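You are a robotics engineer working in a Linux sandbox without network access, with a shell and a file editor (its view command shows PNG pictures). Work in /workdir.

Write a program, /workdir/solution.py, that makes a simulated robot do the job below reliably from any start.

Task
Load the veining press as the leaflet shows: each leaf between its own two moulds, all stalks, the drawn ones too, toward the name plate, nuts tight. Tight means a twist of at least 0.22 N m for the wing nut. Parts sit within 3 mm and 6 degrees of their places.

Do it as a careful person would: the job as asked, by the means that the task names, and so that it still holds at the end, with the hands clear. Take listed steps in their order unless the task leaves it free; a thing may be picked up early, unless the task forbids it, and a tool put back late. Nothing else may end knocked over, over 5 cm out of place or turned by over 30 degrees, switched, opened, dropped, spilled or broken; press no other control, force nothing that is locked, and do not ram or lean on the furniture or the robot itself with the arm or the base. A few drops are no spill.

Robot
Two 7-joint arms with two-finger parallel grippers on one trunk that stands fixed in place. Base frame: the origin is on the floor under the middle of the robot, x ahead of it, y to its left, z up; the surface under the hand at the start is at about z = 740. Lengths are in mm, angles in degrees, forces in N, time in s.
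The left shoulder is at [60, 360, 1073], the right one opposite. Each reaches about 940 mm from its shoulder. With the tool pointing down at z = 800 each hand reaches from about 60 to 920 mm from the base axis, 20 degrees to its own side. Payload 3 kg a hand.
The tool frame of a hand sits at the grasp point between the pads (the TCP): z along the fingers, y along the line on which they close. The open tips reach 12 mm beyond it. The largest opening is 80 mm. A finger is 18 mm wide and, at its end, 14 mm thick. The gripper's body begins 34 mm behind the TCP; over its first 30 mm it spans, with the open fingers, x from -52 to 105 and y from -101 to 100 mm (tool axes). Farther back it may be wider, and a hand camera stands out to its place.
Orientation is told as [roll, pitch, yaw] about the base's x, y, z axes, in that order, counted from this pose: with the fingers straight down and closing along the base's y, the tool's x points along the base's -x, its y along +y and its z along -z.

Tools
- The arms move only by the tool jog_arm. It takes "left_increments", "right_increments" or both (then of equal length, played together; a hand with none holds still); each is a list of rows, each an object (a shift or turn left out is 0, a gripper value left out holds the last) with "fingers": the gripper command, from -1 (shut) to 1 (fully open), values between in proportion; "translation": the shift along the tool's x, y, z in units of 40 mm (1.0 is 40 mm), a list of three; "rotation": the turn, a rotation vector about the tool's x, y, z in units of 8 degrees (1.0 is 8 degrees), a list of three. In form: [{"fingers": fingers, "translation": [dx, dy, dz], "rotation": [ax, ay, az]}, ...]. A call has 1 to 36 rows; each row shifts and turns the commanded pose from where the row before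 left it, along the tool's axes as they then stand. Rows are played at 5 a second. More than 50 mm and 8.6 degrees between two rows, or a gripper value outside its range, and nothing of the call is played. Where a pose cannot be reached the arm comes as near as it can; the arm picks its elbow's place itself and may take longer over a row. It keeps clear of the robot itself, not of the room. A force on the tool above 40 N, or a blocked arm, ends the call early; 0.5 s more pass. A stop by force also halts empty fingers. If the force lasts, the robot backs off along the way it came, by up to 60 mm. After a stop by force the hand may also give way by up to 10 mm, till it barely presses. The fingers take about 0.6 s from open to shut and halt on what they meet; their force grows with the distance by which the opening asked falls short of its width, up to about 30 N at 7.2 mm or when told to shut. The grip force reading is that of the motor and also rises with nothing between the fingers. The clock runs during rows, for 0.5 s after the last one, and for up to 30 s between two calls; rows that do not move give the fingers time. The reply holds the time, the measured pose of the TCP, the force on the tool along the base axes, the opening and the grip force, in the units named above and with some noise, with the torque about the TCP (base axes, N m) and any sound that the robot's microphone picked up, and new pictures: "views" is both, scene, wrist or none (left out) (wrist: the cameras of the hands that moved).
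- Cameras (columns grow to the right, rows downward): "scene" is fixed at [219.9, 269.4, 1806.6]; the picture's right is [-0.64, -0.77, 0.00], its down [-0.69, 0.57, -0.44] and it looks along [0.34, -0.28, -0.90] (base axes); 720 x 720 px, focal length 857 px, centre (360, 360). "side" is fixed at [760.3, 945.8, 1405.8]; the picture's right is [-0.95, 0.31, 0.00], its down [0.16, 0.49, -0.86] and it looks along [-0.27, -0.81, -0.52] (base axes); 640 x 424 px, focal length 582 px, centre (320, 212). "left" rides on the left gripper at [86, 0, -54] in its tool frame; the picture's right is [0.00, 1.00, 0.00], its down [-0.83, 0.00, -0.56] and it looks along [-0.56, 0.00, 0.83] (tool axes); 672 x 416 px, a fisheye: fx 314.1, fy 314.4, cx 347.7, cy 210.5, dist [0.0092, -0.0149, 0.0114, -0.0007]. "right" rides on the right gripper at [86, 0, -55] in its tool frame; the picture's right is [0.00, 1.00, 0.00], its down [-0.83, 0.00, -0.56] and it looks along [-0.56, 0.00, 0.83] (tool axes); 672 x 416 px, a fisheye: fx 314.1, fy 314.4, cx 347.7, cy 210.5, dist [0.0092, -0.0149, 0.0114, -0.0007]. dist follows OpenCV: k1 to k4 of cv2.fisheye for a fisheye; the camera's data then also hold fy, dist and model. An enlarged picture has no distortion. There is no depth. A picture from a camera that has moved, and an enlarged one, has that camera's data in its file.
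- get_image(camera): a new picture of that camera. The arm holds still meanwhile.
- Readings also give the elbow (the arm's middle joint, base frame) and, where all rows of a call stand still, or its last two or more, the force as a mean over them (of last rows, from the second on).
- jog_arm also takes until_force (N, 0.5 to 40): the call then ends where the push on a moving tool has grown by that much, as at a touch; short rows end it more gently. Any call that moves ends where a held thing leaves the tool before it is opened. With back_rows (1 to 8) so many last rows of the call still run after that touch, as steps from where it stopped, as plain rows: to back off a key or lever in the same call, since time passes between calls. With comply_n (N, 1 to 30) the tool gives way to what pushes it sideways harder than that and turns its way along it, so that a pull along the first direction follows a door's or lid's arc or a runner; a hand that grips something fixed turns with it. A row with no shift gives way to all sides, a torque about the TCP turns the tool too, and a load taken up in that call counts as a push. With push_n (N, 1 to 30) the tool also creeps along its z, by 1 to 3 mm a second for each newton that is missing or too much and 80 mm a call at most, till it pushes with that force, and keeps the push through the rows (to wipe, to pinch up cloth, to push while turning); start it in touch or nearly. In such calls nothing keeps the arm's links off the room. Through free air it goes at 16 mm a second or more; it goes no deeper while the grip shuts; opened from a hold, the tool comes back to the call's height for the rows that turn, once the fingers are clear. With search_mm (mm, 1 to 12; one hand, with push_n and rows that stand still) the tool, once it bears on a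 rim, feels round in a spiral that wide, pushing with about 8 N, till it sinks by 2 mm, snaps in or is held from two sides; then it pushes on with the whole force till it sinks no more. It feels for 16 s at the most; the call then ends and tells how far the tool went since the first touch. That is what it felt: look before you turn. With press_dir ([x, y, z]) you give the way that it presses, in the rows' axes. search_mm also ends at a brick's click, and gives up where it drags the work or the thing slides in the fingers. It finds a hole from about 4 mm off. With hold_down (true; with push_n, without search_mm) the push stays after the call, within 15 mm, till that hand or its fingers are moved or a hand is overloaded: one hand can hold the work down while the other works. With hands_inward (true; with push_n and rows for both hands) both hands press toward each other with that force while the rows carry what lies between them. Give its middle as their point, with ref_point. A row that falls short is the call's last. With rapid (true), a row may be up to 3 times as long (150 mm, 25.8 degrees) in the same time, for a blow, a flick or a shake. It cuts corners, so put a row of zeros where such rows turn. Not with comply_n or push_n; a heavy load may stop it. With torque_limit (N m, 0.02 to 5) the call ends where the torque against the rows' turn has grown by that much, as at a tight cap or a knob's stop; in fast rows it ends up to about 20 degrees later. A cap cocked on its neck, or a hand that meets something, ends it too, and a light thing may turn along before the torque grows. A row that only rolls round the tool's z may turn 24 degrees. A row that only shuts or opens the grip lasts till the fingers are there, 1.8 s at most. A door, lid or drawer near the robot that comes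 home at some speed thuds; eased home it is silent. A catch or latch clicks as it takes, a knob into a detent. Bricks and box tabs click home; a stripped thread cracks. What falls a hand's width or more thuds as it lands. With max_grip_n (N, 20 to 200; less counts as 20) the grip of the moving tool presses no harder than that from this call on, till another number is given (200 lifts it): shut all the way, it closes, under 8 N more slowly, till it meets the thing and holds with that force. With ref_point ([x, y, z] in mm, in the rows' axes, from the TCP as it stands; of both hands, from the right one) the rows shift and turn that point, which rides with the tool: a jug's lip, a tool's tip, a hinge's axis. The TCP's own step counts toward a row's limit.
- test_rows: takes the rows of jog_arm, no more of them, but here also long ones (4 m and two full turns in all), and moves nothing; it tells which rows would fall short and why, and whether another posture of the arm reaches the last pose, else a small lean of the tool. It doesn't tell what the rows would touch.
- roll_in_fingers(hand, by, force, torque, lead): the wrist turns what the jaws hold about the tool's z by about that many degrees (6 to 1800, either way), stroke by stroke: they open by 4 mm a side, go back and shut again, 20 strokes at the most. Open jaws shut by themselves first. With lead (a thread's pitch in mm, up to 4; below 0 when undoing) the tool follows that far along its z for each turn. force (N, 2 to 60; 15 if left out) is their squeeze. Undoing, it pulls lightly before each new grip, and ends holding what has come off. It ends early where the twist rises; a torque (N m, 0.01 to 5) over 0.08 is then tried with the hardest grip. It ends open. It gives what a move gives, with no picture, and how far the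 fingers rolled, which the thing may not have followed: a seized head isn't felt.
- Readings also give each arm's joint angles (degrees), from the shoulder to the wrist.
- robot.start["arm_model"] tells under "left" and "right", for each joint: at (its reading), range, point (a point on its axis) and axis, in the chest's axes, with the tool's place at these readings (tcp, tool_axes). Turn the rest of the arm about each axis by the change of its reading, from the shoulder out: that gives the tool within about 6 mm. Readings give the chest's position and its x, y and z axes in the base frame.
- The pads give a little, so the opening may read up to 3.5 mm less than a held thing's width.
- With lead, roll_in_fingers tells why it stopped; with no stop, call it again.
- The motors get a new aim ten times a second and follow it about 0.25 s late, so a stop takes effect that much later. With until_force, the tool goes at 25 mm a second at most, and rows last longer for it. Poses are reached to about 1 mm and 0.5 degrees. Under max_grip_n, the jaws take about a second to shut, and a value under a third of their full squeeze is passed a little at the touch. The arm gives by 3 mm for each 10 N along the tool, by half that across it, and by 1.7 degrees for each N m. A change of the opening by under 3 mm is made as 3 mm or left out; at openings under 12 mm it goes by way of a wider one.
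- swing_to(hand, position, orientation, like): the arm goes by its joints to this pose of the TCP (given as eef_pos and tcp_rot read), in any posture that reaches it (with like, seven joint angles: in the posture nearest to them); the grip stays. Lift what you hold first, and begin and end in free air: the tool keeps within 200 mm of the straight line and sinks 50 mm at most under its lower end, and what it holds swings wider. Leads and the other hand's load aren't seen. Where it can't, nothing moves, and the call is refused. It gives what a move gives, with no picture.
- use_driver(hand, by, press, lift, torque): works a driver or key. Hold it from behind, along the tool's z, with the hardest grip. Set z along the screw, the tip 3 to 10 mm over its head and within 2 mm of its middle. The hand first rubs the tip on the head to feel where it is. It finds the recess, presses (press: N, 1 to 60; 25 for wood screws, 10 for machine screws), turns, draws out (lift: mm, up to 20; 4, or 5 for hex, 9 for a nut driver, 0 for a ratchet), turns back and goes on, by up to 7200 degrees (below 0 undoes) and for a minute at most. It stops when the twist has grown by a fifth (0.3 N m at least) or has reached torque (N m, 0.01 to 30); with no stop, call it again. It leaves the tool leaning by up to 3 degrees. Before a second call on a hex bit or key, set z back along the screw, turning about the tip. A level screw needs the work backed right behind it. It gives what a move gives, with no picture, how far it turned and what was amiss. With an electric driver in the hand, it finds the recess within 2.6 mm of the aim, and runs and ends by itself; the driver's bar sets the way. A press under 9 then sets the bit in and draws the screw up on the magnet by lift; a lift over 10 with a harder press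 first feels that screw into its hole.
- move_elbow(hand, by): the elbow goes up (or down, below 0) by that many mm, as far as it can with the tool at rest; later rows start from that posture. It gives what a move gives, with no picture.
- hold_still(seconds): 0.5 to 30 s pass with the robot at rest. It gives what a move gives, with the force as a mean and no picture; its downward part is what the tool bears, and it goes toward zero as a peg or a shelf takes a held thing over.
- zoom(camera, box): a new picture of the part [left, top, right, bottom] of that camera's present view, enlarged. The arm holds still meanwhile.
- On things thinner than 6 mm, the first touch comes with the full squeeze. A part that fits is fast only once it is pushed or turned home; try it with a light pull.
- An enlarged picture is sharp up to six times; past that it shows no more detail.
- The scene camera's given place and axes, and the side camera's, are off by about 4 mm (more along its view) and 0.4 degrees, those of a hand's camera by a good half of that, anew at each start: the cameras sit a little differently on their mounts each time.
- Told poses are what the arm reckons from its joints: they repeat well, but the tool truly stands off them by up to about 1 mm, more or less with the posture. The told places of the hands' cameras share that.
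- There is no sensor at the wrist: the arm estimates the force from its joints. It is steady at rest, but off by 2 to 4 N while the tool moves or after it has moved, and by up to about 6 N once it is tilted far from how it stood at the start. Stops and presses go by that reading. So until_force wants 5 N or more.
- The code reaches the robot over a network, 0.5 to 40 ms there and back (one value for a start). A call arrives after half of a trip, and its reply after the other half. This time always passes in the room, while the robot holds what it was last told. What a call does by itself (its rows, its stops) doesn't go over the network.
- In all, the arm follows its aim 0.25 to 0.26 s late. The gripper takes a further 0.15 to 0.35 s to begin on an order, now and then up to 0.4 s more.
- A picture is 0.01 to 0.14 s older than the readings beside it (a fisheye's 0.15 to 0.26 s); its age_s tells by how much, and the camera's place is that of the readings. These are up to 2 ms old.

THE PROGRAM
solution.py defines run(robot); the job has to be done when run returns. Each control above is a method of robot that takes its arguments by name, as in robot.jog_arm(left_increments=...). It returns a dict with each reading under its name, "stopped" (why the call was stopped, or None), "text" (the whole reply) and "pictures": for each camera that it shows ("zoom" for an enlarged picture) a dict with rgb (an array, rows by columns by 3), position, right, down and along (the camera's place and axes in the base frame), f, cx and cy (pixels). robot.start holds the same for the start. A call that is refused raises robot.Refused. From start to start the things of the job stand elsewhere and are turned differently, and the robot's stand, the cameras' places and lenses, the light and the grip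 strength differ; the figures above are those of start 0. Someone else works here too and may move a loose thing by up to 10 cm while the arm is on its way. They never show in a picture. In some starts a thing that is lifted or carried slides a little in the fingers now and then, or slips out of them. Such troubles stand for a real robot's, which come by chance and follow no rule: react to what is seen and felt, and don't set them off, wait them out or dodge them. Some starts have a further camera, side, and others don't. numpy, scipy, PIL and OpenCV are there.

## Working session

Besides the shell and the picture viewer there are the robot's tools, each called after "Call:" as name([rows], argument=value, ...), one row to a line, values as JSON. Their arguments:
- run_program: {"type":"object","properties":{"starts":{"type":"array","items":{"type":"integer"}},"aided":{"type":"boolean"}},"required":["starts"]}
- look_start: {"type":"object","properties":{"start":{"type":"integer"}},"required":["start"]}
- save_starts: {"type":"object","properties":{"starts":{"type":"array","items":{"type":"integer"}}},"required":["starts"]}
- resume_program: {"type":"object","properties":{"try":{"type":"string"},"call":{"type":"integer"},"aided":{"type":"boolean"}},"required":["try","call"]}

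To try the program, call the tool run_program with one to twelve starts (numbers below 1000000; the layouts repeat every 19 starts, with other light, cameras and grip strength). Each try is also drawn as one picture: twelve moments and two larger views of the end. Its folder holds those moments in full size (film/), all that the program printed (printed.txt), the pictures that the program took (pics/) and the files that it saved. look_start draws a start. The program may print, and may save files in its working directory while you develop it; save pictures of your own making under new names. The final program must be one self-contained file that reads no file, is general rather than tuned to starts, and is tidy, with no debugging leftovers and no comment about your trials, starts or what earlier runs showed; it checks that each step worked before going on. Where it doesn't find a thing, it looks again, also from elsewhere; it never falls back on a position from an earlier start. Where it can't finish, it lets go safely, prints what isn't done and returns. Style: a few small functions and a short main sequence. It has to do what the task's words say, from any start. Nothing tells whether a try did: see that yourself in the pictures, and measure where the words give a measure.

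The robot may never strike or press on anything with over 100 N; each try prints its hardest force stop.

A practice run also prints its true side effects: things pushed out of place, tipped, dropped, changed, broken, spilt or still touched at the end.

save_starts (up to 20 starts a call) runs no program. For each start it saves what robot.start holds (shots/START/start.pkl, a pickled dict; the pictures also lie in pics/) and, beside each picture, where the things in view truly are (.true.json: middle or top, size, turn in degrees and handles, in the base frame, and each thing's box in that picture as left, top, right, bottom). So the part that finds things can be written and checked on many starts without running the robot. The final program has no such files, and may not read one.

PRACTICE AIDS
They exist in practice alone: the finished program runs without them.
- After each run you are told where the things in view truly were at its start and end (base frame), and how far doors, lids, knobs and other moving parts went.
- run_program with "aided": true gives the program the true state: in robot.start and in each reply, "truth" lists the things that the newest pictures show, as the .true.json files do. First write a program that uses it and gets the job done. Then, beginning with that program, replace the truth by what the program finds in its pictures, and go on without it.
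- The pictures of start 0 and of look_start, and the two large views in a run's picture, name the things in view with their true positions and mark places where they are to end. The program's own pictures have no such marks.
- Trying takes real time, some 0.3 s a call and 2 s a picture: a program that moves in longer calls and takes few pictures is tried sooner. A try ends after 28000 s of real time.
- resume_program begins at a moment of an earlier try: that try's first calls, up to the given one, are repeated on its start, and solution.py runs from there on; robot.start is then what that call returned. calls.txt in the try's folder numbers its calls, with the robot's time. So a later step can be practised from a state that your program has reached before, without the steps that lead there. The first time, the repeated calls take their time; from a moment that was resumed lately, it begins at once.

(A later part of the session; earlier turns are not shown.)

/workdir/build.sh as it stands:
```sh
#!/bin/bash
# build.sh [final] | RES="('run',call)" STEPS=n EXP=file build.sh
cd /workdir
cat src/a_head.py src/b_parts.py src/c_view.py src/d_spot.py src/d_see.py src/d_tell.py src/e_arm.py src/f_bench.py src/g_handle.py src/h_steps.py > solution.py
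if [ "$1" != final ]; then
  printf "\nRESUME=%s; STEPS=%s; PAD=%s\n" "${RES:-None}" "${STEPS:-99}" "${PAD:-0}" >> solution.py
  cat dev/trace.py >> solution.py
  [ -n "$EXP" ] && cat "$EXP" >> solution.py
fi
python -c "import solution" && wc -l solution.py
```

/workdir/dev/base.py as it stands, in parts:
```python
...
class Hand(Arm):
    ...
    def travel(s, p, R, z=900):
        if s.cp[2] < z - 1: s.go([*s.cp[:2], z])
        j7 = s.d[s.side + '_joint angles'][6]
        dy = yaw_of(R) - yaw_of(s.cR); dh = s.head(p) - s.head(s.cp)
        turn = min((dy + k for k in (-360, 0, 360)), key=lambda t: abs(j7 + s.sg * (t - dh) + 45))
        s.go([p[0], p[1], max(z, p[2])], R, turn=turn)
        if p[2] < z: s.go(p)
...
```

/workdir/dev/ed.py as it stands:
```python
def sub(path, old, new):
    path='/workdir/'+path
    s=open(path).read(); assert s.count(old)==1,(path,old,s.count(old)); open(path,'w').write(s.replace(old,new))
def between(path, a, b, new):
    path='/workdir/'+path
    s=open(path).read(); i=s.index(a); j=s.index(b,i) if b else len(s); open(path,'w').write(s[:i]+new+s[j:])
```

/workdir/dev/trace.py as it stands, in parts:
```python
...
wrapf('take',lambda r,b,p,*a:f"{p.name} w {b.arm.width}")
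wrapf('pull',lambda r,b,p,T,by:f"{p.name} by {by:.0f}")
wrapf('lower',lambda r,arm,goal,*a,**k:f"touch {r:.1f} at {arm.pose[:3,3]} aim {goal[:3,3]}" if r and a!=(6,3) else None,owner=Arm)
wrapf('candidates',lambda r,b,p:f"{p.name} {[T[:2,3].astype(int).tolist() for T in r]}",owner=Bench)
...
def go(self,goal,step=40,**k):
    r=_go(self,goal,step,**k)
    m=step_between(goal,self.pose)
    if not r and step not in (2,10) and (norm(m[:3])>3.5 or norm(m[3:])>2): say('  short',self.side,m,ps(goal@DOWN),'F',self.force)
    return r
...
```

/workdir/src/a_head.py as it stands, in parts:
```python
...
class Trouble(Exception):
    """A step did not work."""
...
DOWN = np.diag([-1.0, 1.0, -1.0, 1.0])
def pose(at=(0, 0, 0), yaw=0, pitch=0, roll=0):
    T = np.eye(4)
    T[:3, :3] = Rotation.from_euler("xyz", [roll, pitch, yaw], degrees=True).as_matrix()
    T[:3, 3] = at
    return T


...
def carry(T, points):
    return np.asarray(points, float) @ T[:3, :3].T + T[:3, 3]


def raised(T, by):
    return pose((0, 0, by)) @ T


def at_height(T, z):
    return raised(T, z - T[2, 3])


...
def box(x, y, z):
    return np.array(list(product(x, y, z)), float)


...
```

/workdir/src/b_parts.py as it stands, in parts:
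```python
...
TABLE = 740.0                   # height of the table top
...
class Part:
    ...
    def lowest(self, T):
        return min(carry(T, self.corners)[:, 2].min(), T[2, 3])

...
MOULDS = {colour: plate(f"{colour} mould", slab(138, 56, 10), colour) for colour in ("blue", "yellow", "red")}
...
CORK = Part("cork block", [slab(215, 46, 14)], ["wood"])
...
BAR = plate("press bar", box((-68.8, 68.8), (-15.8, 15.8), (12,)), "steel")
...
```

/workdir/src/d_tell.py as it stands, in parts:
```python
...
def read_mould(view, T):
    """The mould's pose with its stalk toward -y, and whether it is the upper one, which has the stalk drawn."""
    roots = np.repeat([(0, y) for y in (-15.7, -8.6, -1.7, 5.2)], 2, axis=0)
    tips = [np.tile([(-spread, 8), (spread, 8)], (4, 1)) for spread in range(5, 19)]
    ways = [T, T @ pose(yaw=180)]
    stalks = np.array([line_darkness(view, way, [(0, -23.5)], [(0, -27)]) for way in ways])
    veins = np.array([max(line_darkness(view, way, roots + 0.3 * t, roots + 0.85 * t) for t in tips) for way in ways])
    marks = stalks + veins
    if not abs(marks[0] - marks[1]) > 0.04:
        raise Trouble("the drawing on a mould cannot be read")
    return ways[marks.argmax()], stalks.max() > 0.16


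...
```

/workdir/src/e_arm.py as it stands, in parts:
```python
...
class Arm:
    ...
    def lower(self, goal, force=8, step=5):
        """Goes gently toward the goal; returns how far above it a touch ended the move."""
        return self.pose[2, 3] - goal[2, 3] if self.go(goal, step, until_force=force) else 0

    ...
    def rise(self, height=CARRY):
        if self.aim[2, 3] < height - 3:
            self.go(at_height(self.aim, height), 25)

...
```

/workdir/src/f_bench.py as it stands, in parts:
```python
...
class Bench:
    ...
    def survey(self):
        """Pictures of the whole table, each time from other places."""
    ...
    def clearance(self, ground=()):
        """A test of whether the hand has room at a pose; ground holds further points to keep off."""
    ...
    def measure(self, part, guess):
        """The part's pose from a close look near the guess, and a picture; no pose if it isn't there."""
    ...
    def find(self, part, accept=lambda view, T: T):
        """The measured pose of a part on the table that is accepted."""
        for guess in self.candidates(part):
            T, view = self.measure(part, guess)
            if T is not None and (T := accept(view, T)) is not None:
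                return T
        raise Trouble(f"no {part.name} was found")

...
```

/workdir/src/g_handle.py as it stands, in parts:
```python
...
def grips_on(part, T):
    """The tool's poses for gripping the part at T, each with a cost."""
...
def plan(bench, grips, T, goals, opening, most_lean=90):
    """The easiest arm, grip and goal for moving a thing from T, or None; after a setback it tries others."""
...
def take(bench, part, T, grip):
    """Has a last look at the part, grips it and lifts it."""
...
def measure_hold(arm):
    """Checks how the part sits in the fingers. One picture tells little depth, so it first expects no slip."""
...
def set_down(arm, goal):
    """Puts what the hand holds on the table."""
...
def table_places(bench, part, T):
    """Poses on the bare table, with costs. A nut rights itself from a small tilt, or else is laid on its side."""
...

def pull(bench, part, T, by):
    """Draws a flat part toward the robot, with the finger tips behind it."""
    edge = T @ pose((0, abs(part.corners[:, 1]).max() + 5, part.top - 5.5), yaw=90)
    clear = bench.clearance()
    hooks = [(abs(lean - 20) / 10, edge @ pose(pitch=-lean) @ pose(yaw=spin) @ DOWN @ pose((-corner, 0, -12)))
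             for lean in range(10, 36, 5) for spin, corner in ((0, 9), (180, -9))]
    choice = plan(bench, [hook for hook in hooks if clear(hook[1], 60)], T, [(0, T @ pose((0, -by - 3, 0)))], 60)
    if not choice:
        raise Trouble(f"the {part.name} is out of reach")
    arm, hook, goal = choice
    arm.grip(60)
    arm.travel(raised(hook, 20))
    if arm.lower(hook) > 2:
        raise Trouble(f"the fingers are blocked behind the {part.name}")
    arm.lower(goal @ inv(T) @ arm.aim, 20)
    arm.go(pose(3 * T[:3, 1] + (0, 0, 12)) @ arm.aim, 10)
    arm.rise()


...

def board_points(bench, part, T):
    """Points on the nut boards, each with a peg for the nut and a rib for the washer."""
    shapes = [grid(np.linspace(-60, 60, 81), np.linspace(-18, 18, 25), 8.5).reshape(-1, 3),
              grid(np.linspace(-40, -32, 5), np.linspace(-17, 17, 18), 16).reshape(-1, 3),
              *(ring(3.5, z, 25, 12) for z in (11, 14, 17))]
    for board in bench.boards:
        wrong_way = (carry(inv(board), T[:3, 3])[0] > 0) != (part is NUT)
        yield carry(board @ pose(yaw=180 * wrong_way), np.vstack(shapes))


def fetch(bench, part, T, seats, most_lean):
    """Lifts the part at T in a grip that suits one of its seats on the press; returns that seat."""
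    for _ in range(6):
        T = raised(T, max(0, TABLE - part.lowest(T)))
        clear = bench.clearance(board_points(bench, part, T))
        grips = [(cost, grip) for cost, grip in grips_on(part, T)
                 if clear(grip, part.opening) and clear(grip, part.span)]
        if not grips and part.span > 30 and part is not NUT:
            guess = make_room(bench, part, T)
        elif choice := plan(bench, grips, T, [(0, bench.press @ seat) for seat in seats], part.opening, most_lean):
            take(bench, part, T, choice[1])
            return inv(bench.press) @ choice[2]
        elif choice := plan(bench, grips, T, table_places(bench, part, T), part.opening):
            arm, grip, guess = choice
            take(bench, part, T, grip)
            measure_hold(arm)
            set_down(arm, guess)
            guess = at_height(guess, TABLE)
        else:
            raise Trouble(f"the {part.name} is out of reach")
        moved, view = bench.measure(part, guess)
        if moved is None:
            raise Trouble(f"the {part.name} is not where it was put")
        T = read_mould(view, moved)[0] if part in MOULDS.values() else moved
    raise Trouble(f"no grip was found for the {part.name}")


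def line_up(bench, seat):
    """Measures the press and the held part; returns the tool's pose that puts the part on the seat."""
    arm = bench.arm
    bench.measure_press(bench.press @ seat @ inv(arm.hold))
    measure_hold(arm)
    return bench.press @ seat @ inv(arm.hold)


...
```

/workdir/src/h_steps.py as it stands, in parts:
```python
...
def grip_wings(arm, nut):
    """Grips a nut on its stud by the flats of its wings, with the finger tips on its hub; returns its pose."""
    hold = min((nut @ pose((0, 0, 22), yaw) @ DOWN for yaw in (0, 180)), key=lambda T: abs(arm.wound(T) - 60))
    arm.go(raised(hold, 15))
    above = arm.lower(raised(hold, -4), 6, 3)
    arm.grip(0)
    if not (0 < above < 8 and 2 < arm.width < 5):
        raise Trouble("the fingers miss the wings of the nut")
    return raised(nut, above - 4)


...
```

```bash
cd /workdir/dev && cat > e5.py <<'EOF'
from ed import *
g='src/g_handle.py'
sub('src/d_tell.py','''    marks = stalks + veins
''','''    is_upper = stalks.max() > 0.16
    marks = stalks if is_upper else veins
''')
sub('src/d_tell.py','return ways[marks.argmax()], stalks.max() > 0.16','return ways[marks.argmax()], is_upper')
between(g,'def pull','def board_points','''def pull(bench, part, frame, by, spots, opening, ground=()):
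    """Draws a part along the frame's -y, toward the robot, with the finger tips at one of the spots behind it."""
    clear = bench.clearance(ground)
    hooks = [(rank / 2 + abs(lean - 20) / 10, frame @ pose(at, 90, -lean) @ pose(yaw=spin) @ DOWN @ pose((-x, 0, -12)))
             for rank, at in enumerate(spots) for lean in range(10, 36, 5) for spin, x in ((0, 9), (180, -9))]
    hooks = [(cost, hook) for cost, hook in hooks
             if all(clear(pose(-way * frame[:3, 1]) @ hook, opening) for way in range(0, int(by), 8))]
    choice = plan(bench, hooks, frame, [(0, frame @ pose((0, -by - 3, 0)))], opening)
    if not choice:
        raise Trouble(f"the {part.name} is out of reach")
    arm, hook, goal = choice
    arm.grip(opening)
    arm.travel(raised(hook, 20))
    if arm.lower(hook) > 2:
        raise Trouble(f"the fingers are blocked behind the {part.name}")
    arm.lower(goal @ inv(frame) @ arm.aim, 20)
    arm.go(pose(3 * frame[:3, 1] + (0, 0, 12)) @ arm.aim, 10)
    arm.rise()


def pull_flat(bench, part, T, by):
    pull(bench, part, T, by, [(0, part.corners[:, 1].max() + 5, part.top - 5.5)], 60)


def away_from_robot(T):
    return T if T[0, 1] > 0 else T @ pose(yaw=180)


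def make_room(bench, part, T):
    """Draws a plate off the leaflet until the hand fits over it, and first the cork block if that is in the way."""
    T, clear = away_from_robot(T), bench.clearance()
    for by in range(4, 100, 2):
        drawn = T @ pose((0, -by, 0))
        if any(clear(grip, part.opening) for _, grip in grips_on(part, drawn @ pose((0, 4, 0)))[::4]):
            break
    if part is BAR:
        bench.survey()
        cork = away_from_robot(bench.find(CORK))
        needed = np.vstack([box((-69, 69), (-19,), (0,)), box((-25, 25), (-37,), (0,))])      # the bar, and a finger
        x, y, _ = carry(inv(cork) @ drawn, needed).T
        overlap = 23 - y[(abs(x) < 112) & (y > -40)].min(initial=23)
        if overlap > 0:
            pull_flat(bench, CORK, cork, min(overlap + 1, 40))
    pull_flat(bench, part, T, by)
    return drawn


def rake(bench, part, T, ground):
    """Draws a nut that lies awkwardly out onto the open table; returns about where it is then."""
    corners = carry(T, part.corners)
    frame = pose((corners[:, 0].max(), corners[:, 1].mean(), TABLE), yaw=-90)
    pull(bench, part, frame, 60, [(x, 4, z) for z in (3, 9.5) for x in (0, -4, 4, -8, 8)], 3, ground)
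    return frame @ pose((0, -70, 0))


''')
between(g,'def fetch','def line_up','''def fetch(bench, part, T, seats, most_lean):
    """Lifts the part at T in a grip that suits one of its seats on the press; returns that seat."""
    for _ in range(6):
        T = raised(T, max(0, TABLE - part.lowest(T)))
        ground = list(board_points(bench, part, T))
        clear = bench.clearance(ground)
        grips = [(cost, grip) for cost, grip in grips_on(part, T)
                 if clear(grip, part.opening) and clear(grip, part.span)]
        if choice := plan(bench, grips, T, [(0, bench.press @ seat) for seat in seats], part.opening, most_lean):
            take(bench, part, T, choice[1])
            return inv(bench.press) @ choice[2]
        if choice := plan(bench, grips, T, table_places(bench, part, T), part.opening):
            arm, grip, guess = choice
            take(bench, part, T, grip)
            measure_hold(arm)
            set_down(arm, guess)
        elif part is BAR or part in MOULDS.values():
            guess = make_room(bench, part, T)
        else:
            guess = rake(bench, part, T, ground)
        moved, view = bench.measure(part, at_height(guess, TABLE))
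        if moved is None:
            raise Trouble(f"the {part.name} is not where it was put")
        T = read_mould(view, moved)[0] if part in MOULDS.values() else moved
    raise Trouble(f"no grip was found for the {part.name}")


''')
sub(g,'"""Draws a nut that lies awkwardly out','"""Draws a small part that lies awkwardly out')
sub(g,'for z in (3, 9.5)','for z in (1.2, 9.3)')
sub('src/h_steps.py','above = arm.lower(raised(hold, -4), 6, 3)','above = arm.lower(raised(hold, -4), 6, 2)')
t='dev/trace.py'
sub(t,'lambda r,b,p,T,by:f"{p.name} by {by:.0f}"','lambda r,b,p,T,by,*a:f"{p.name} by {by:.0f}"')
sub(t,'a!=(6,3)','a!=(6,2)')
EOF
python e5.py; cd ..; RES="('041_start110',791)" STEPS=1 ./build.sh
```

```text
1338 solution.py
```

Call:
resume_program(try="041_start110", call=791)

```text
start 110: the program ran to its end; ended at 1423 s after 207 calls; force stops 0; side effects: none; picture: runs/042_start110/film.png
truly, at the start (base frame, mm): veining press base middle [393.0, 113.0, 789.0], turned -169.0 degrees; blue lower mould middle [570.0, 210.0, 745.0], turned -100.0 degrees; wired rose leaf middle [675.0, 17.0, 755.0], turned -91.0 degrees; blue upper mould middle [682.0, -189.0, 745.0], turned -90.0 degrees; yellow lower mould middle [682.0, 333.0, 745.0], turned -90.0 degrees; wired round leaf middle [678.0, 165.0, 755.0], turned -91.0 degrees; yellow upper mould middle [485.0, -160.0, 745.0], turned -84.0 degrees; red lower mould middle [429.0, 320.0, 745.0], turned -99.0 degrees; wired willow leaf middle [676.0, 91.0, 755.0], turned -91.0 degrees; red upper mould middle [598.0, -128.0, 745.0], turned -96.0 degrees; press bar middle [760.0, 85.0, 746.0], turned -96.0 degrees; washer middle [765.0, 301.0, 757.0], turned -91.0 degrees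; washer middle [754.0, -96.0, 757.0], turned -93.0 degrees; wing nut middle [752.0, 264.0, 753.0], turned 161.0 degrees; wing nut middle [751.0, -157.0, 759.0], turned -93.0 degrees; cork block middle [694.0, 91.0, 747.0], turned -91.0 degrees
truly, at the end (base frame, mm): veining press base middle [393.0, 114.0, 789.0], turned -169.0 degrees; blue lower mould middle [393.0, 113.0, 763.0], turned -169.0 degrees; wired rose leaf middle [389.0, 134.0, 766.0], turned -169.0 degrees; blue upper mould middle [393.0, 114.0, 773.0], turned -169.0 degrees; yellow lower mould middle [394.0, 114.0, 783.0], turned -169.0 degrees; wired round leaf middle [390.0, 133.0, 786.0], turned -169.0 degrees; yellow upper mould middle [393.0, 114.0, 793.0], turned -169.0 degrees; red lower mould middle [393.0, 114.0, 802.0], turned -169.0 degrees; wired willow leaf middle [389.0, 133.0, 805.0], turned -169.0 degrees; red upper mould middle [394.0, 114.0, 812.0], turned -169.0 degrees; press bar middle [394.0, 114.0, 823.0], turned -169.0 degrees; washer middle [444.0, 124.0, 830.0], turned -151.0 degrees; washer middle [342.0, 104.0, 830.0], turned -27.0 degrees; wing nut middle [342.0, 104.0, 842.0], turned 38.0 degrees; wing nut middle [444.0, 124.0, 842.0], turned -6.0 degrees; cork block middle [663.0, 90.0, 747.0], turned -91.0 degrees
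 candidates wing nut [[744, 268]]
[808 1149s] nut_pose v8 q0.94 [747.4 255.9 759.9] y-2.4 t130.1
[808 1149s] measure wing nut v8 [747.4 255.9 759.9] y-2.4 t130.1 q0.94
[808 1149s] plan 0 grips: none
[808 1149s] plan 0 grips: none
[809 1149s] plan 24 grips: left grip [781.6 260.6 763.7] y0.0 t20.0 w8 goal [710.2 260.6 740. ] y-90.0 t0.0 w9 lean 20
[817 1167s] pull wing nut by 60
[832 1185s] nut_pose v11 q0.79 [684.5 252.9 748.1] y-130.9 t89.1
[832 1185s] measure wing nut v11 [684.5 252.9 748.1] y-130.9 t89.1 q0.79
[832 1185s] plan 289 grips: none
[833 1185s] plan 289 grips: left grip [697.6 266.6 755. ] y-134.1 t20.0 w-126 goal [ 408. -104.  743.] y90.0 t15.0 w69 lean 55
[839 1201s]   fit wing nut v14 q0.97 [684.6 253.  747.9] y-132.0 t89.4 d [-0.1  0.2  0.1 -0.3  0.2  0.1]
[842 1205s] lower touch 3.1 at [697.8 266.7 754.8] aim [697.8 266.6 751.7]
[845 1211s] take wing nut w 37.2
[847 1212s]   fit wing nut v15 q0.95 [684.3 252.7 878.8] y-135.6 t90.2 d [ 0.  -0.4  0.  -1.   0.3 -0.5]
[847 1212s]   fit wing nut v15 q0.99 [686.9 255.  879.8] y-135.4 t90.2 d [ 0.5 -1.2  3.5 -1.   0.2 -0.2]
[870 1251s] nut_pose v16 q0.99 [ 408.3 -104.1  738.7] y-268.3 t0.2
[870 1251s] measure wing nut v16 [ 408.3 -104.1  738.7] y-268.3 t0.2 q0.99
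[871 1251s] plan 580 grips: right grip [ 408.3 -104.   759. ] y1.7 t0.0 w35 goal [341.5 104.1 836.6] y-169.1 t0.0 w-42 lean 0
[877 1262s]   fit wing nut v19 q0.98 [ 407.5 -104.   739.9] y-268.4 t0.3 d [ 0.1  0.8 -0.1 -0.3 -0.  -0. ]
[882 1271s] take wing nut w 38.8
[888 1282s]   fit press v20 q0.79 [392.5 113.6 740.8] y-169.1 t0.0 d [ 0.1  0.4  0.8 -0.  -0.  -0. ]
[888 1282s]   fit press v20 q0.79 [392.5 113.6 740.8] y-169.1 t0.0 d [ 0.1  0.4  0.8 -0.  -0.  -0.1]
[890 1283s]   fit wing nut v22 q0.89 [318.7 145.8 872. ] y-31.2 t0.2 d [-0.1 -0.2  0.1  0.  -0.2 -0.3]
[890 1283s]   fit wing nut v22 q0.97 [318.2 145.  871.4] y-31.7 t0.5 d [-0.1 -1.1 -0.5 -0.5  0.1 -0.8]
[897 1299s] press_down {} to [341.  103.9 854.2] w38.8 F[ 1.4 -3.9  5.4] 
[905 1317s] grip_wings z 834.7 (835.9) w3.0 []
[912 1331s] grip_wings z 833.8 (833.9) w3.0 ['3.0/0.1']
[919 1342s] grip_wings z 833.3 (833.2) w3.0 ['3.0/0.1']
[926 1354s] grip_wings z 832.7 (832.7) w3.0 ['3.0/0.1']
[945 1372s] grip_wings z 831.7 (832.1) w3.0 ['3.0/0.1']
[964 1392s] grip_wings z 831.2 (831.1) w3.0 ['3.0/0.2']
[983 1410s] grip_wings z 830.7 (830.6) w3.0 ['3.0/0.2']
[998 1423s] run_down from [341.4 103.8 835.9] y56.7 t0.0 strokes ['3.0/0.5', '3.0/0.6', '3.0/0.6', '5.2/0.9']
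END real 418 s
```

```bash
cd /workdir && ./build.sh
```

```text
1338 solution.py
```

Call:
run_program(starts=[104,106,107,112])

```text
start 104: the program ran to its end; ended at 1678 s after 1165 calls; force stops 0; side effects: none; picture: runs/043_start104/film.png
truly, at the start (base frame, mm): veining press base middle [533.0, 173.0, 789.0], turned -137.0 degrees; blue lower mould middle [636.0, 401.0, 745.0], turned -78.0 degrees; wired rose leaf middle [697.0, 73.0, 755.0], turned -93.0 degrees; blue upper mould middle [727.0, -121.0, 745.0], turned 100.0 degrees; yellow lower mould middle [727.0, 358.0, 745.0], turned -95.0 degrees; wired round leaf middle [704.0, 221.0, 755.0], turned -93.0 degrees; yellow upper mould middle [524.0, -11.0, 745.0], turned -85.0 degrees; red lower mould middle [520.0, 368.0, 745.0], turned -115.0 degrees; wired willow leaf middle [700.0, 147.0, 755.0], turned -93.0 degrees; red upper mould middle [624.0, -58.0, 745.0], turned -79.0 degrees; press bar middle [812.0, 115.0, 746.0], turned -93.0 degrees; washer middle [814.0, 306.0, 757.0], turned -89.0 degrees; washer middle [816.0, -34.0, 757.0], turned -90.0 degrees; wing nut middle [815.0, 245.0, 759.0], turned -89.0 degrees; wing nut middle [799.0, -115.0, 753.0], turned -42.0 degrees; red rose pick middle [727.0, -377.0, 769.0], turned -90.0 degrees
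truly, at the end (base frame, mm): veining press base middle [533.0, 173.0, 789.0], turned -137.0 degrees; blue lower mould middle [533.0, 172.0, 763.0], turned -137.0 degrees; wired rose leaf middle [519.0, 187.0, 766.0], turned -137.0 degrees; blue upper mould middle [532.0, 172.0, 773.0], turned -137.0 degrees; yellow lower mould middle [533.0, 172.0, 783.0], turned -137.0 degrees; wired round leaf middle [519.0, 187.0, 786.0], turned -137.0 degrees; yellow upper mould middle [533.0, 173.0, 793.0], turned -137.0 degrees; red lower mould middle [533.0, 172.0, 802.0], turned -137.0 degrees; wired willow leaf middle [520.0, 187.0, 805.0], turned -137.0 degrees; red upper mould middle [533.0, 173.0, 812.0], turned -137.0 degrees; press bar middle [533.0, 173.0, 823.0], turned -137.0 degrees; washer middle [571.0, 208.0, 830.0], turned -119.0 degrees; washer middle [494.0, 137.0, 830.0], turned -117.0 degrees; wing nut middle [571.0, 208.0, 842.0], turned -151.0 degrees; wing nut middle [495.0, 137.0, 842.0], turned 11.0 degrees; wreath arc middle [555.0, -495.0, 751.0], turned 0.0 degrees
11.7 -41.1 751. ] y-88.3 t112.4 d [ 0.3 -0.2  0.3 -0.3  0.1  0.1]
[964 1390s] lower touch 1.7 at [495.2 -40.9 754.4] aim [495.2 -41.  752.7]
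[967 1396s] take wing nut w 38.8
[969 1397s]   fit wing nut v157 q0.83 [511.6 -40.6 881.5] y-88.1 t113.7 d [ 0.1  0.1  0.  -1.3  0.6 -0.1]
[969 1397s]   fit wing nut v157 q0.89 [511.6 -40.5 879.4] y-90.6 t115.0 d [ 0.2  2.1  0.8 -2.6  0.3  0.9]
[990 1430s] nut_pose v158 q1.00 [517.7 -44.6 738.8] y-119.1 t0.1
[990 1430s] measure wing nut v158 [517.7 -44.6 738.8] y-119.1 t0.1 q1.00
[991 1430s] plan 580 grips: right grip [517.7 -44.7 759. ] y-29.1 t0.0 w64 goal [495.7 138.5 836.7] y43.1 t0.0 w-84 lean 0
[997 1442s]   fit wing nut v161 q1.00 [517.  -44.2 740. ] y-119.0 t0.2 d [-0.  -0.9 -0.   0.2 -0.   0.1]
[1002 1451s] take wing nut w 39.1
[1008 1462s]   fit press v162 q0.82 [532.8 173.  740.3] y-137.1 t0.0 d [ 1.3  0.2  0.3 -0.   0.  -0.2]
[1008 1462s]   fit press v162 q0.82 [532.7 172.9 740.3] y-137.1 t0.0 d [ 1.4  0.2  0.3 -0.   0.  -0.2]
[1010 1464s]   fit wing nut v164 q0.96 [465.9 218.  870.9] y-220.6 t1.0 d [ 0.2 -0.2 -0.3  0.6  0.4  0.2]
[1010 1464s]   fit wing nut v164 q1.00 [465.6 217.7 870.6] y-220.9 t0.7 d [ 0.3  0.2 -0.6  0.4  0.  -0.1]
[1015 1471s] lower touch 0.6 at [494.8 137.5 856.7] aim [494.6 137.2 856.1]
[1017 1479s] press_down {} to [494.3 137.2 855.3] w38.9 F[0.8 2.1 3.7] 
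[1025 1498s] grip_wings z 834.8 (835.4) w3.1 []
[1032 1510s] grip_wings z 833.9 (834.0) w3.4 ['3.1/-0.1']
[1039 1522s] grip_wings z 833.3 (833.3) w3.1 ['3.4/-0.2']
[1046 1533s] grip_wings z 832.7 (832.7) w3.4 ['3.1/0.1']
[1065 1553s] grip_wings z 832.0 (832.1) w2.9 ['3.4/0.1']
[1084 1572s] grip_wings z 831.5 (831.4) w3.1 ['2.9/-0.1']
[1103 1591s] grip_wings z 831.0 (830.9) w3.4 ['3.1/-0.1']
[1122 1611s] grip_wings z 830.4 (830.4) w4.3 ['4.6/0.6']
[1126 1615s] run_down from [494.7 137.6 835.4] y-133.2 t0.0 strokes ['9.1/0.6']
[1126 1615s] ===== 16 fasten_nut -52.0
[1138 1635s] nut_pose v165 q0.89 [571.4 209.2 831.1] y29.2 t0.3
[1138 1635s] measure wing nut v165 [571.4 209.2 831.1] y29.2 t0.3 q0.89
[1142 1644s] grip_wings z 830.8 (831.1) w3.1 []
[1146 1648s] run_down from [571.4 209.2 831.1] y29.2 t0.0 strokes ['6.4/0.8']
[1146 1648s] ===== 17 fasten_nut 52.0
[1156 1662s] nut_pose v168 q0.97 [495.6 137.7 830.8] y10.9 t0.6
[1156 1662s] measure wing nut v168 [495.6 137.7 830.8] y10.9 t0.6 q0.97
[1160 1671s] grip_wings z 830.9 (830.8) w3.1 []
[1164 1675s] run_down from [495.6 137.7 830.8] y10.9 t0.0 strokes ['6.4/0.8']
END real 1874 s

start 106: the program ran to its end; ended at 1447 s after 1010 calls; force stops 0; side effects: none; picture: runs/043_start106/film.png
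truly, at the start (base frame, mm): veining press base middle [382.0, 96.0, 789.0], turned -168.0 degrees; blue lower mould middle [568.0, 345.0, 745.0], turned -83.0 degrees; wired rose leaf middle [681.0, 11.0, 755.0], turned -89.0 degrees; blue upper mould middle [692.0, -152.0, 745.0], turned -82.0 degrees; yellow lower mould middle [667.0, 357.0, 745.0], turned -91.0 degrees; wired round leaf middle [677.0, 159.0, 755.0], turned -89.0 degrees; yellow upper mould middle [462.0, -116.0, 745.0], turned -118.0 degrees; red lower mould middle [470.0, 271.0, 745.0], turned -82.0 degrees; wired willow leaf middle [679.0, 85.0, 755.0], turned -89.0 degrees; red upper mould middle [579.0, -28.0, 745.0], turned -102.0 degrees; press bar middle [760.0, 53.0, 746.0], turned -86.0 degrees; washer middle [746.0, 394.0, 757.0], turned -91.0 degrees; washer middle [766.0, -84.0, 757.0], turned -90.0 degrees; wing nut middle [745.0, 333.0, 759.0], turned -91.0 degrees; wing nut middle [766.0, -145.0, 759.0], turned -90.0 degrees; cork block middle [697.0, 86.0, 747.0], turned -89.0 degrees
truly, at the end (base frame, mm): veining press base middle [382.0, 97.0, 789.0], turned -168.0 degrees; blue lower mould middle [382.0, 96.0, 763.0], turned -168.0 degrees; wired rose leaf middle [378.0, 117.0, 766.0], turned -168.0 degrees; blue upper mould middle [383.0, 97.0, 773.0], turned -168.0 degrees; yellow lower mould middle [383.0, 97.0, 783.0], turned -168.0 degrees; wired round leaf middle [380.0, 116.0, 786.0], turned -168.0 degrees; yellow upper mould middle [382.0, 97.0, 792.0], turned -168.0 degrees; red lower mould middle [382.0, 96.0, 802.0], turned -168.0 degrees; wired willow leaf middle [379.0, 116.0, 805.0], turned -168.0 degrees; red upper mould middle [382.0, 97.0, 812.0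], turned -168.0 degrees; press bar middle [382.0, 97.0, 823.0], turned -168.0 degrees; washer middle [433.0, 108.0, 830.0], turned -150.0 degrees; washer middle [331.0, 86.0, 830.0], turned -1.0 degrees; wing nut middle [433.0, 107.0, 842.0], turned 176.0 degrees; wing nut middle [331.0, 86.0, 842.0], turned 13.0 degrees; wreath arc middle [505.0, -545.0, 751.0], turned 0.0 degrees
'2.9/0.0']
[761 1106s] grip_wings z 833.1 (833.4) w2.9 ['2.9/0.2']
[768 1117s] grip_wings z 832.5 (832.5) w2.9 ['2.9/0.1']
[787 1137s] grip_wings z 831.9 (831.9) w2.9 ['2.9/0.0']
[806 1158s] grip_wings z 831.2 (831.3) w2.9 ['2.9/0.1']
[825 1177s] grip_wings z 830.7 (830.6) w2.9 ['3.0/0.4']
[830 1182s] run_down from [432.9 107.1 835.7] y-125.8 t0.0 strokes ['3.0/0.5', '6.0/1.0']
[830 1182s] ===== 15 fasten_nut 52.0
[830 1182s] candidates wing nut [[766, -146]]
[847 1206s] nut_pose v132 q0.99 [ 765.8 -144.9  747.5] y-90.2 t0.2
[847 1206s] measure wing nut v132 [ 765.8 -144.9  747.5] y-90.2 t0.2 q0.99
[848 1206s] plan 329 grips: right grip [ 765.7 -144.9  766.5] y-0.2 t0.0 w17 goal [331.3  85.9 837.1] y11.6 t0.0 w-43 lean 0
[854 1216s]   fit wing nut v135 q0.99 [ 765.6 -144.9  747.5] y-90.2 t0.3 d [ 0.  -0.2 -0.   0.1 -0.1 -0. ]
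[859 1225s] take wing nut w 38.7
[865 1236s]   fit press v136 q0.87 [382.   96.8 741.2] y-168.2 t0.0 d [ 0.1 -0.5  1.2  0.  -0.   0.3]
[865 1236s]   fit press v136 q0.87 [382.1  96.8 741.3] y-168.1 t0.0 d [ 0.  -0.5  1.3  0.  -0.   0.3]
[867 1238s]   fit wing nut v138 q0.95 [308.1 129.2 872.6] y-211.7 t0.6 d [-0.1  0.1  0.2 -0.1 -0.5 -0.2]
[867 1238s]   fit wing nut v138 q0.96 [307.9 128.9 872.5] y-212.1 t1.0 d [-0.1  0.5 -0.   0.3 -0.8 -0.6]
[874 1253s] press_down {} to [330.8  86.1 854.1] w38.6 F[-2.8 -3.3  4.9] 
[882 1272s] grip_wings z 835.1 (836.3) w3.0 []
[889 1284s] grip_wings z 834.4 (834.3) w2.9 ['2.9/0.2']
[896 1297s] grip_wings z 833.8 (833.8) w2.9 ['2.9/0.1']
[903 1308s] grip_wings z 833.0 (833.2) w2.9 ['2.9/0.1']
[910 1321s] grip_wings z 832.5 (832.4) w3.0 ['2.9/0.2']
[929 1341s] grip_wings z 831.8 (831.9) w2.9 ['2.9/0.2']
[948 1360s] grip_wings z 831.2 (831.2) w2.9 ['2.9/0.1']
[967 1379s] grip_wings z 830.6 (830.6) w2.9 ['3.0/0.6']
[971 1383s] run_down from [331.1  86.1 836.3] y-123.2 t0.0 strokes ['6.1/1.2']
[971 1383s] ===== 16 fasten_nut -52.0
[983 1405s] nut_pose v139 q0.94 [433.2 107.2 830.8] y-184.0 t0.2
[983 1405s] measure wing nut v139 [433.2 107.2 830.8] y-184.0 t0.2 q0.94
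[987 1414s] grip_wings z 830.7 (830.8) w2.9 []
[991 1418s] run_down from [433.2 107.2 830.8] y-184.0 t0.0 strokes ['6.2/0.9']
[991 1418s] ===== 17 fasten_nut 52.0
[1001 1431s] nut_pose v142 q0.96 [331.2  86.3 831.1] y-167.0 t0.3
[1001 1431s] measure wing nut v142 [331.2  86.3 831.1] y-167.0 t0.3 q0.96
[1005 1439s] grip_wings z 830.6 (831.1) w2.9 []
[1009 1444s] run_down from [331.2  86.3 831.1] y-167.0 t0.0 strokes ['6.2/0.8']
END real 1641 s

start 107: the program ran to its end; ended at 1186 s after 828 calls; force stops 0; side effects: none; picture: runs/043_start107/film.png
truly, at the start (base frame, mm): veining press base middle [521.0, 222.0, 789.0], turned 156.0 degrees; blue lower mould middle [633.0, 483.0, 745.0], turned -78.0 degrees; wired rose leaf middle [681.0, 163.0, 755.0], turned -104.0 degrees; blue upper mould middle [734.0, -5.0, 745.0], turned -97.0 degrees; yellow lower mould middle [730.0, 431.0, 745.0], turned -80.0 degrees; wired round leaf middle [717.0, 307.0, 755.0], turned -104.0 degrees; yellow upper mould middle [440.0, 12.0, 745.0], turned -75.0 degrees; red lower mould middle [526.0, 440.0, 745.0], turned -108.0 degrees; wired willow leaf middle [699.0, 235.0, 755.0], turned -104.0 degrees; red upper mould middle [573.0, -34.0, 745.0], turned -73.0 degrees; press bar middle [810.0, 232.0, 746.0], turned -93.0 degrees; washer middle [816.0, 466.0, 757.0], turned -90.0 degrees; washer middle [816.0, 66.0, 757.0], turned -90.0 degrees; wing nut middle [816.0, 405.0, 759.0], turned -90.0 degrees; wing nut middle [816.0, 5.0, 759.0], turned -90.0 degrees; red rose pick middle [727.0, -277.0, 769.0], turned -90.0 degrees
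truly, at the end (base frame, mm): veining press base middle [521.0, 222.0, 789.0], turned 156.0 degrees; blue lower mould middle [520.0, 222.0, 763.0], turned 155.0 degrees; wired rose leaf middle [529.0, 241.0, 766.0], turned 155.0 degrees; blue upper mould middle [520.0, 222.0, 773.0], turned 156.0 degrees; yellow lower mould middle [520.0, 222.0, 783.0], turned 156.0 degrees; wired round leaf middle [529.0, 241.0, 789.0], turned 155.0 degrees; yellow upper mould middle [520.0, 222.0, 794.0], turned 156.0 degrees; red lower mould middle [521.0, 221.0, 804.0], turned 155.0 degrees; wired willow leaf middle [530.0, 241.0, 808.0], turned 156.0 degrees; red upper mould middle [521.0, 222.0, 814.0], turned 156.0 degrees; press bar middle [521.0, 223.0, 829.0], turned -24.0 degrees; washer middle [816.0, 466.0, 757.0], turned -90.0 degrees; washer middle [816.0, 66.0, 757.0], turned -90.0 degrees; wing nut middle [816.0, 405.0, 759.0], turned -90.0 degrees; wing nut middle [816.0, 5.0, 759.0], turned -90.0 degrees; nut board middle [816.0, 30.0, 748.0], turned -90.0 degrees
4s] measure press bar v118 None q0.03
[649 925s] measure press bar v119 None q0.39
Setback: no press bar was found
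[675 959s]   fit press v124 q0.66 [520.6 222.2 741. ] y-204.5 t0.0 d [-0.1 -0.1  1.   0.   0.  -0. ]
[675 959s]   fit press v124 q0.67 [520.7 222.2 741. ] y-204.4 t0.0 d [-0.1 -0.1  1.   0.   0.  -0. ]
[679 963s]   fit press bar v126 q0.57 [520.2 223.  820.4] y-204.5 t0.3 d [ 0.7 -0.5  1.4 -0.2 -0.1 -0. ]
[679 963s] candidates press bar [[844, 422], [296, -292], [844, 30], [844, 382], [464, -344]]
[683 968s] measure press bar v127 None q0.24
[687 980s]   short right [-12.4   4.5  -5.5   0.1   0.    0.9] [ 296.  -292.   889.8] y16.1 t0.0 F [0.1 1.8 0.3]
[689 982s] measure press bar v128 None q0.27
[696 993s] measure press bar v129 None q0.43
[703 1004s] measure press bar v130 None q0.23
[709 1014s] measure press bar v131 None q0.03
Setback: no press bar was found
[733 1045s]   fit press v136 q0.69 [520.7 222.1 740.7] y-204.5 t0.0 d [-0.1  0.1  0.7  0.   0.  -0. ]
[733 1045s]   fit press v136 q0.69 [520.7 222.1 740.7] y-204.4 t0.0 d [-0.1  0.   0.7  0.   0.  -0. ]
[737 1049s]   fit press bar v138 q0.55 [519.9 223.  820.2] y-204.5 t0.3 d [ 1.1 -0.5  1.5 -0.2 -0.2 -0.1]
[737 1049s] candidates press bar [[868, -344], [900, 602], [844, 418], [844, 46], [296, -292]]
[744 1061s] measure press bar v139 None q0.26
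[751 1075s] measure press bar v140 None q0.00
[756 1080s] measure press bar v141 None q0.45
[761 1086s] measure press bar v142 None q0.33
[766 1100s]   short right [-12.9   3.8  -5.3   0.   -0.1   0.7] [ 296.  -292.   889.8] y16.1 t0.0 F [1.8 2.1 0.1]
[768 1102s] measure press bar v143 None q0.31
Setback: no press bar was found
[794 1137s]   fit press v148 q0.68 [520.6 222.2 740.9] y-204.4 t0.0 d [0.1 0.  0.9 0.  0.  0. ]
[794 1137s]   fit press v148 q0.68 [520.6 222.2 740.9] y-204.4 t0.0 d [ 0.1 -0.   0.9  0.   0.   0. ]
[798 1141s]   fit press bar v150 q0.55 [520.  222.9 820.1] y-204.5 t0.3 d [ 0.8 -0.4  1.3 -0.3 -0.2 -0.1]
[798 1141s] candidates press bar [[844, 46], [844, 410], [872, -344], [296, -258], [844, 112]]
[803 1147s] measure press bar v151 None q0.32
[808 1153s] measure press bar v152 None q0.44
[815 1165s] measure press bar v153 None q0.30
[819 1173s] measure press bar v154 None q0.35
[826 1184s] measure press bar v155 None q0.40
Setback: no press bar was found
Stopped: too many setbacks. Not done: press bar, looking for the small parts, washer, washer, wing nut, wing nut, last check of a nut, last check of a nut
END real 851 s

start 112: the program ran to its end; ended at 2296 s after 1571 calls; force stops 0; side effects: none; picture: runs/043_start112/film.png
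truly, at the start (base frame, mm): veining press base middle [508.0, 44.0, 789.0], turned -143.0 degrees; blue lower mould middle [651.0, 305.0, 745.0], turned -101.0 degrees; wired rose leaf middle [695.0, 24.0, 755.0], turned -80.0 degrees; blue upper mould middle [735.0, -174.0, 745.0], turned -105.0 degrees; yellow lower mould middle [736.0, 317.0, 745.0], turned -89.0 degrees; wired round leaf middle [670.0, 170.0, 755.0], turned -80.0 degrees; yellow upper mould middle [547.0, -152.0, 745.0], turned -94.0 degrees; red lower mould middle [420.0, 267.0, 745.0], turned -68.0 degrees; wired willow leaf middle [683.0, 97.0, 755.0], turned -80.0 degrees; red upper mould middle [637.0, -154.0, 745.0], turned -98.0 degrees; press bar middle [813.0, 113.0, 746.0], turned -86.0 degrees; washer middle [804.0, 309.0, 757.0], turned -88.0 degrees; washer middle [816.0, -84.0, 757.0], turned -90.0 degrees; wing nut middle [808.0, 264.0, 755.0], turned 83.0 degrees; wing nut middle [816.0, -145.0, 759.0], turned -90.0 degrees; cork block middle [700.0, 100.0, 747.0], turned -80.0 degrees
truly, at the end (base frame, mm): veining press base middle [508.0, 44.0, 789.0], turned -143.0 degrees; blue lower mould middle [507.0, 44.0, 763.0], turned -143.0 degrees; wired rose leaf middle [495.0, 61.0, 766.0], turned -143.0 degrees; blue upper mould middle [507.0, 44.0, 773.0], turned -143.0 degrees; yellow lower mould middle [508.0, 44.0, 783.0], turned -143.0 degrees; wired round leaf middle [495.0, 59.0, 786.0], turned 37.0 degrees; yellow upper mould middle [507.0, 44.0, 793.0], turned -143.0 degrees; red lower mould middle [507.0, 44.0, 803.0], turned -143.0 degrees; wired willow leaf middle [496.0, 60.0, 806.0], turned -143.0 degrees; red upper mould middle [508.0, 44.0, 813.0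], turned -144.0 degrees; press bar middle [508.0, 45.0, 824.0], turned -144.0 degrees; washer middle [550.0, 76.0, 830.0], turned -155.0 degrees; washer middle [466.0, 14.0, 831.0], turned -22.0 degrees; wing nut middle [549.0, 75.0, 842.0], turned -143.0 degrees; wing nut middle [675.0, -30.0, 751.0], turned 129.0 degrees; cork block middle [669.0, 97.0, 747.0], turned -97.0 degrees
098s] nut_pose v251 q0.99 [675.1 -29.5 739.6] y-231.0 t0.1
[1438 2098s] measure wing nut v251 [675.1 -29.5 739.6] y-231.0 t0.1 q0.99
[1439 2098s] plan 544 grips: left grip [675.1 -29.5 759. ] y-141.0 t0.0 w-109 goal [465.5  13.4 836.2] y-143.5 t0.0 w-13 lean 0
[1445 2111s]   fit wing nut v254 q1.00 [675.3 -29.2 740. ] y-230.9 t0.1 d [ 0.2 -0.4  0.   0.2 -0.1  0.1]
[1447 2114s] lower touch 7.3 at [675.7 -30.1 766.3] aim [675.3 -29.2 759. ]
Setback: the fingers are blocked beside the wing nut
[1466 2142s] candidates nut board [[812, -118], [798, 268], [668, 148], [656, 40], [708, 186]]
[1474 2154s] measure_boards ['[ 816.  -119.2  740.1] y-270.0 t0.0', '[798.7 268.4 740. ] y86.9 t0.0']
[1480 2161s]   fit press v261 q0.85 [507.4  44.2 740.2] y-143.6 t0.0 d [ 0.   0.1  0.2 -0.   0.  -0. ]
[1480 2161s]   fit press v261 q0.85 [507.4  44.2 740.2] y-143.6 t0.0 d [ 0.   0.1  0.2 -0.   0.  -0. ]
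[1480 2161s] candidates wing nut [[672, -26]]
[1495 2180s] nut_pose v263 q0.99 [675.1 -29.6 739.5] y-231.0 t0.2
[1495 2180s] measure wing nut v263 [675.1 -29.6 739.5] y-231.0 t0.2 q0.99
[1496 2180s] plan 543 grips: left grip [675.1 -29.6 759. ] y-141.0 t0.0 w-109 goal [465.6  13.3 836.2] y-143.6 t0.0 w-13 lean 0
[1502 2193s]   fit wing nut v266 q1.00 [675.2 -29.4 740.1] y-230.8 t0.1 d [ 0.1 -0.2  0.   0.1 -0.1  0.2]
[1504 2196s] lower touch 6.8 at [675.1 -29.7 765.9] aim [675.2 -29.4 759.1]
Setback: the fingers are blocked beside the wing nut
[1523 2224s] candidates nut board [[792, 270], [666, 150], [810, -118], [654, 42], [706, 188]]
[1536 2244s] measure_boards ['[798.7 268.5 739.9] y86.9 t0.0', '[ 816.  -119.3  740. ] y-270.0 t0.0']
[1544 2258s]   fit press v274 q0.85 [507.3  44.3 740.3] y-143.6 t0.0 d [ 0.  -0.1  0.3 -0.   0.  -0. ]
[1544 2258s]   fit press v274 q0.84 [507.3  44.3 740.3] y-143.6 t0.0 d [-0.  -0.1  0.3 -0.   0.  -0. ]
[1544 2258s] candidates wing nut [[672, -24]]
[1559 2276s] nut_pose v276 q0.98 [675.  -29.4 740.1] y-51.0 t0.3
[1559 2276s] measure wing nut v276 [675.  -29.4 740.1] y-51.0 t0.3 q0.98
[1560 2276s] plan 546 grips: left grip [674.9 -29.4 759.1] y-141.0 t0.0 w-109 goal [465.5  13.4 836.3] y36.4 t0.0 w-13 lean 0
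[1566 2289s]   fit wing nut v279 q1.00 [675.4 -29.1 740.1] y-50.9 t0.0 d [ 0.   0.6 -0.  -0.2  0.1  0.1]
[1568 2292s] lower touch 6.9 at [675.4 -29.9 766. ] aim [675.3 -29.1 759.1]
Setback: the fingers are blocked beside the wing nut
Stopped: too many setbacks. Not done: wing nut, last check of a nut, last check of a nut
END real 1881 s
```

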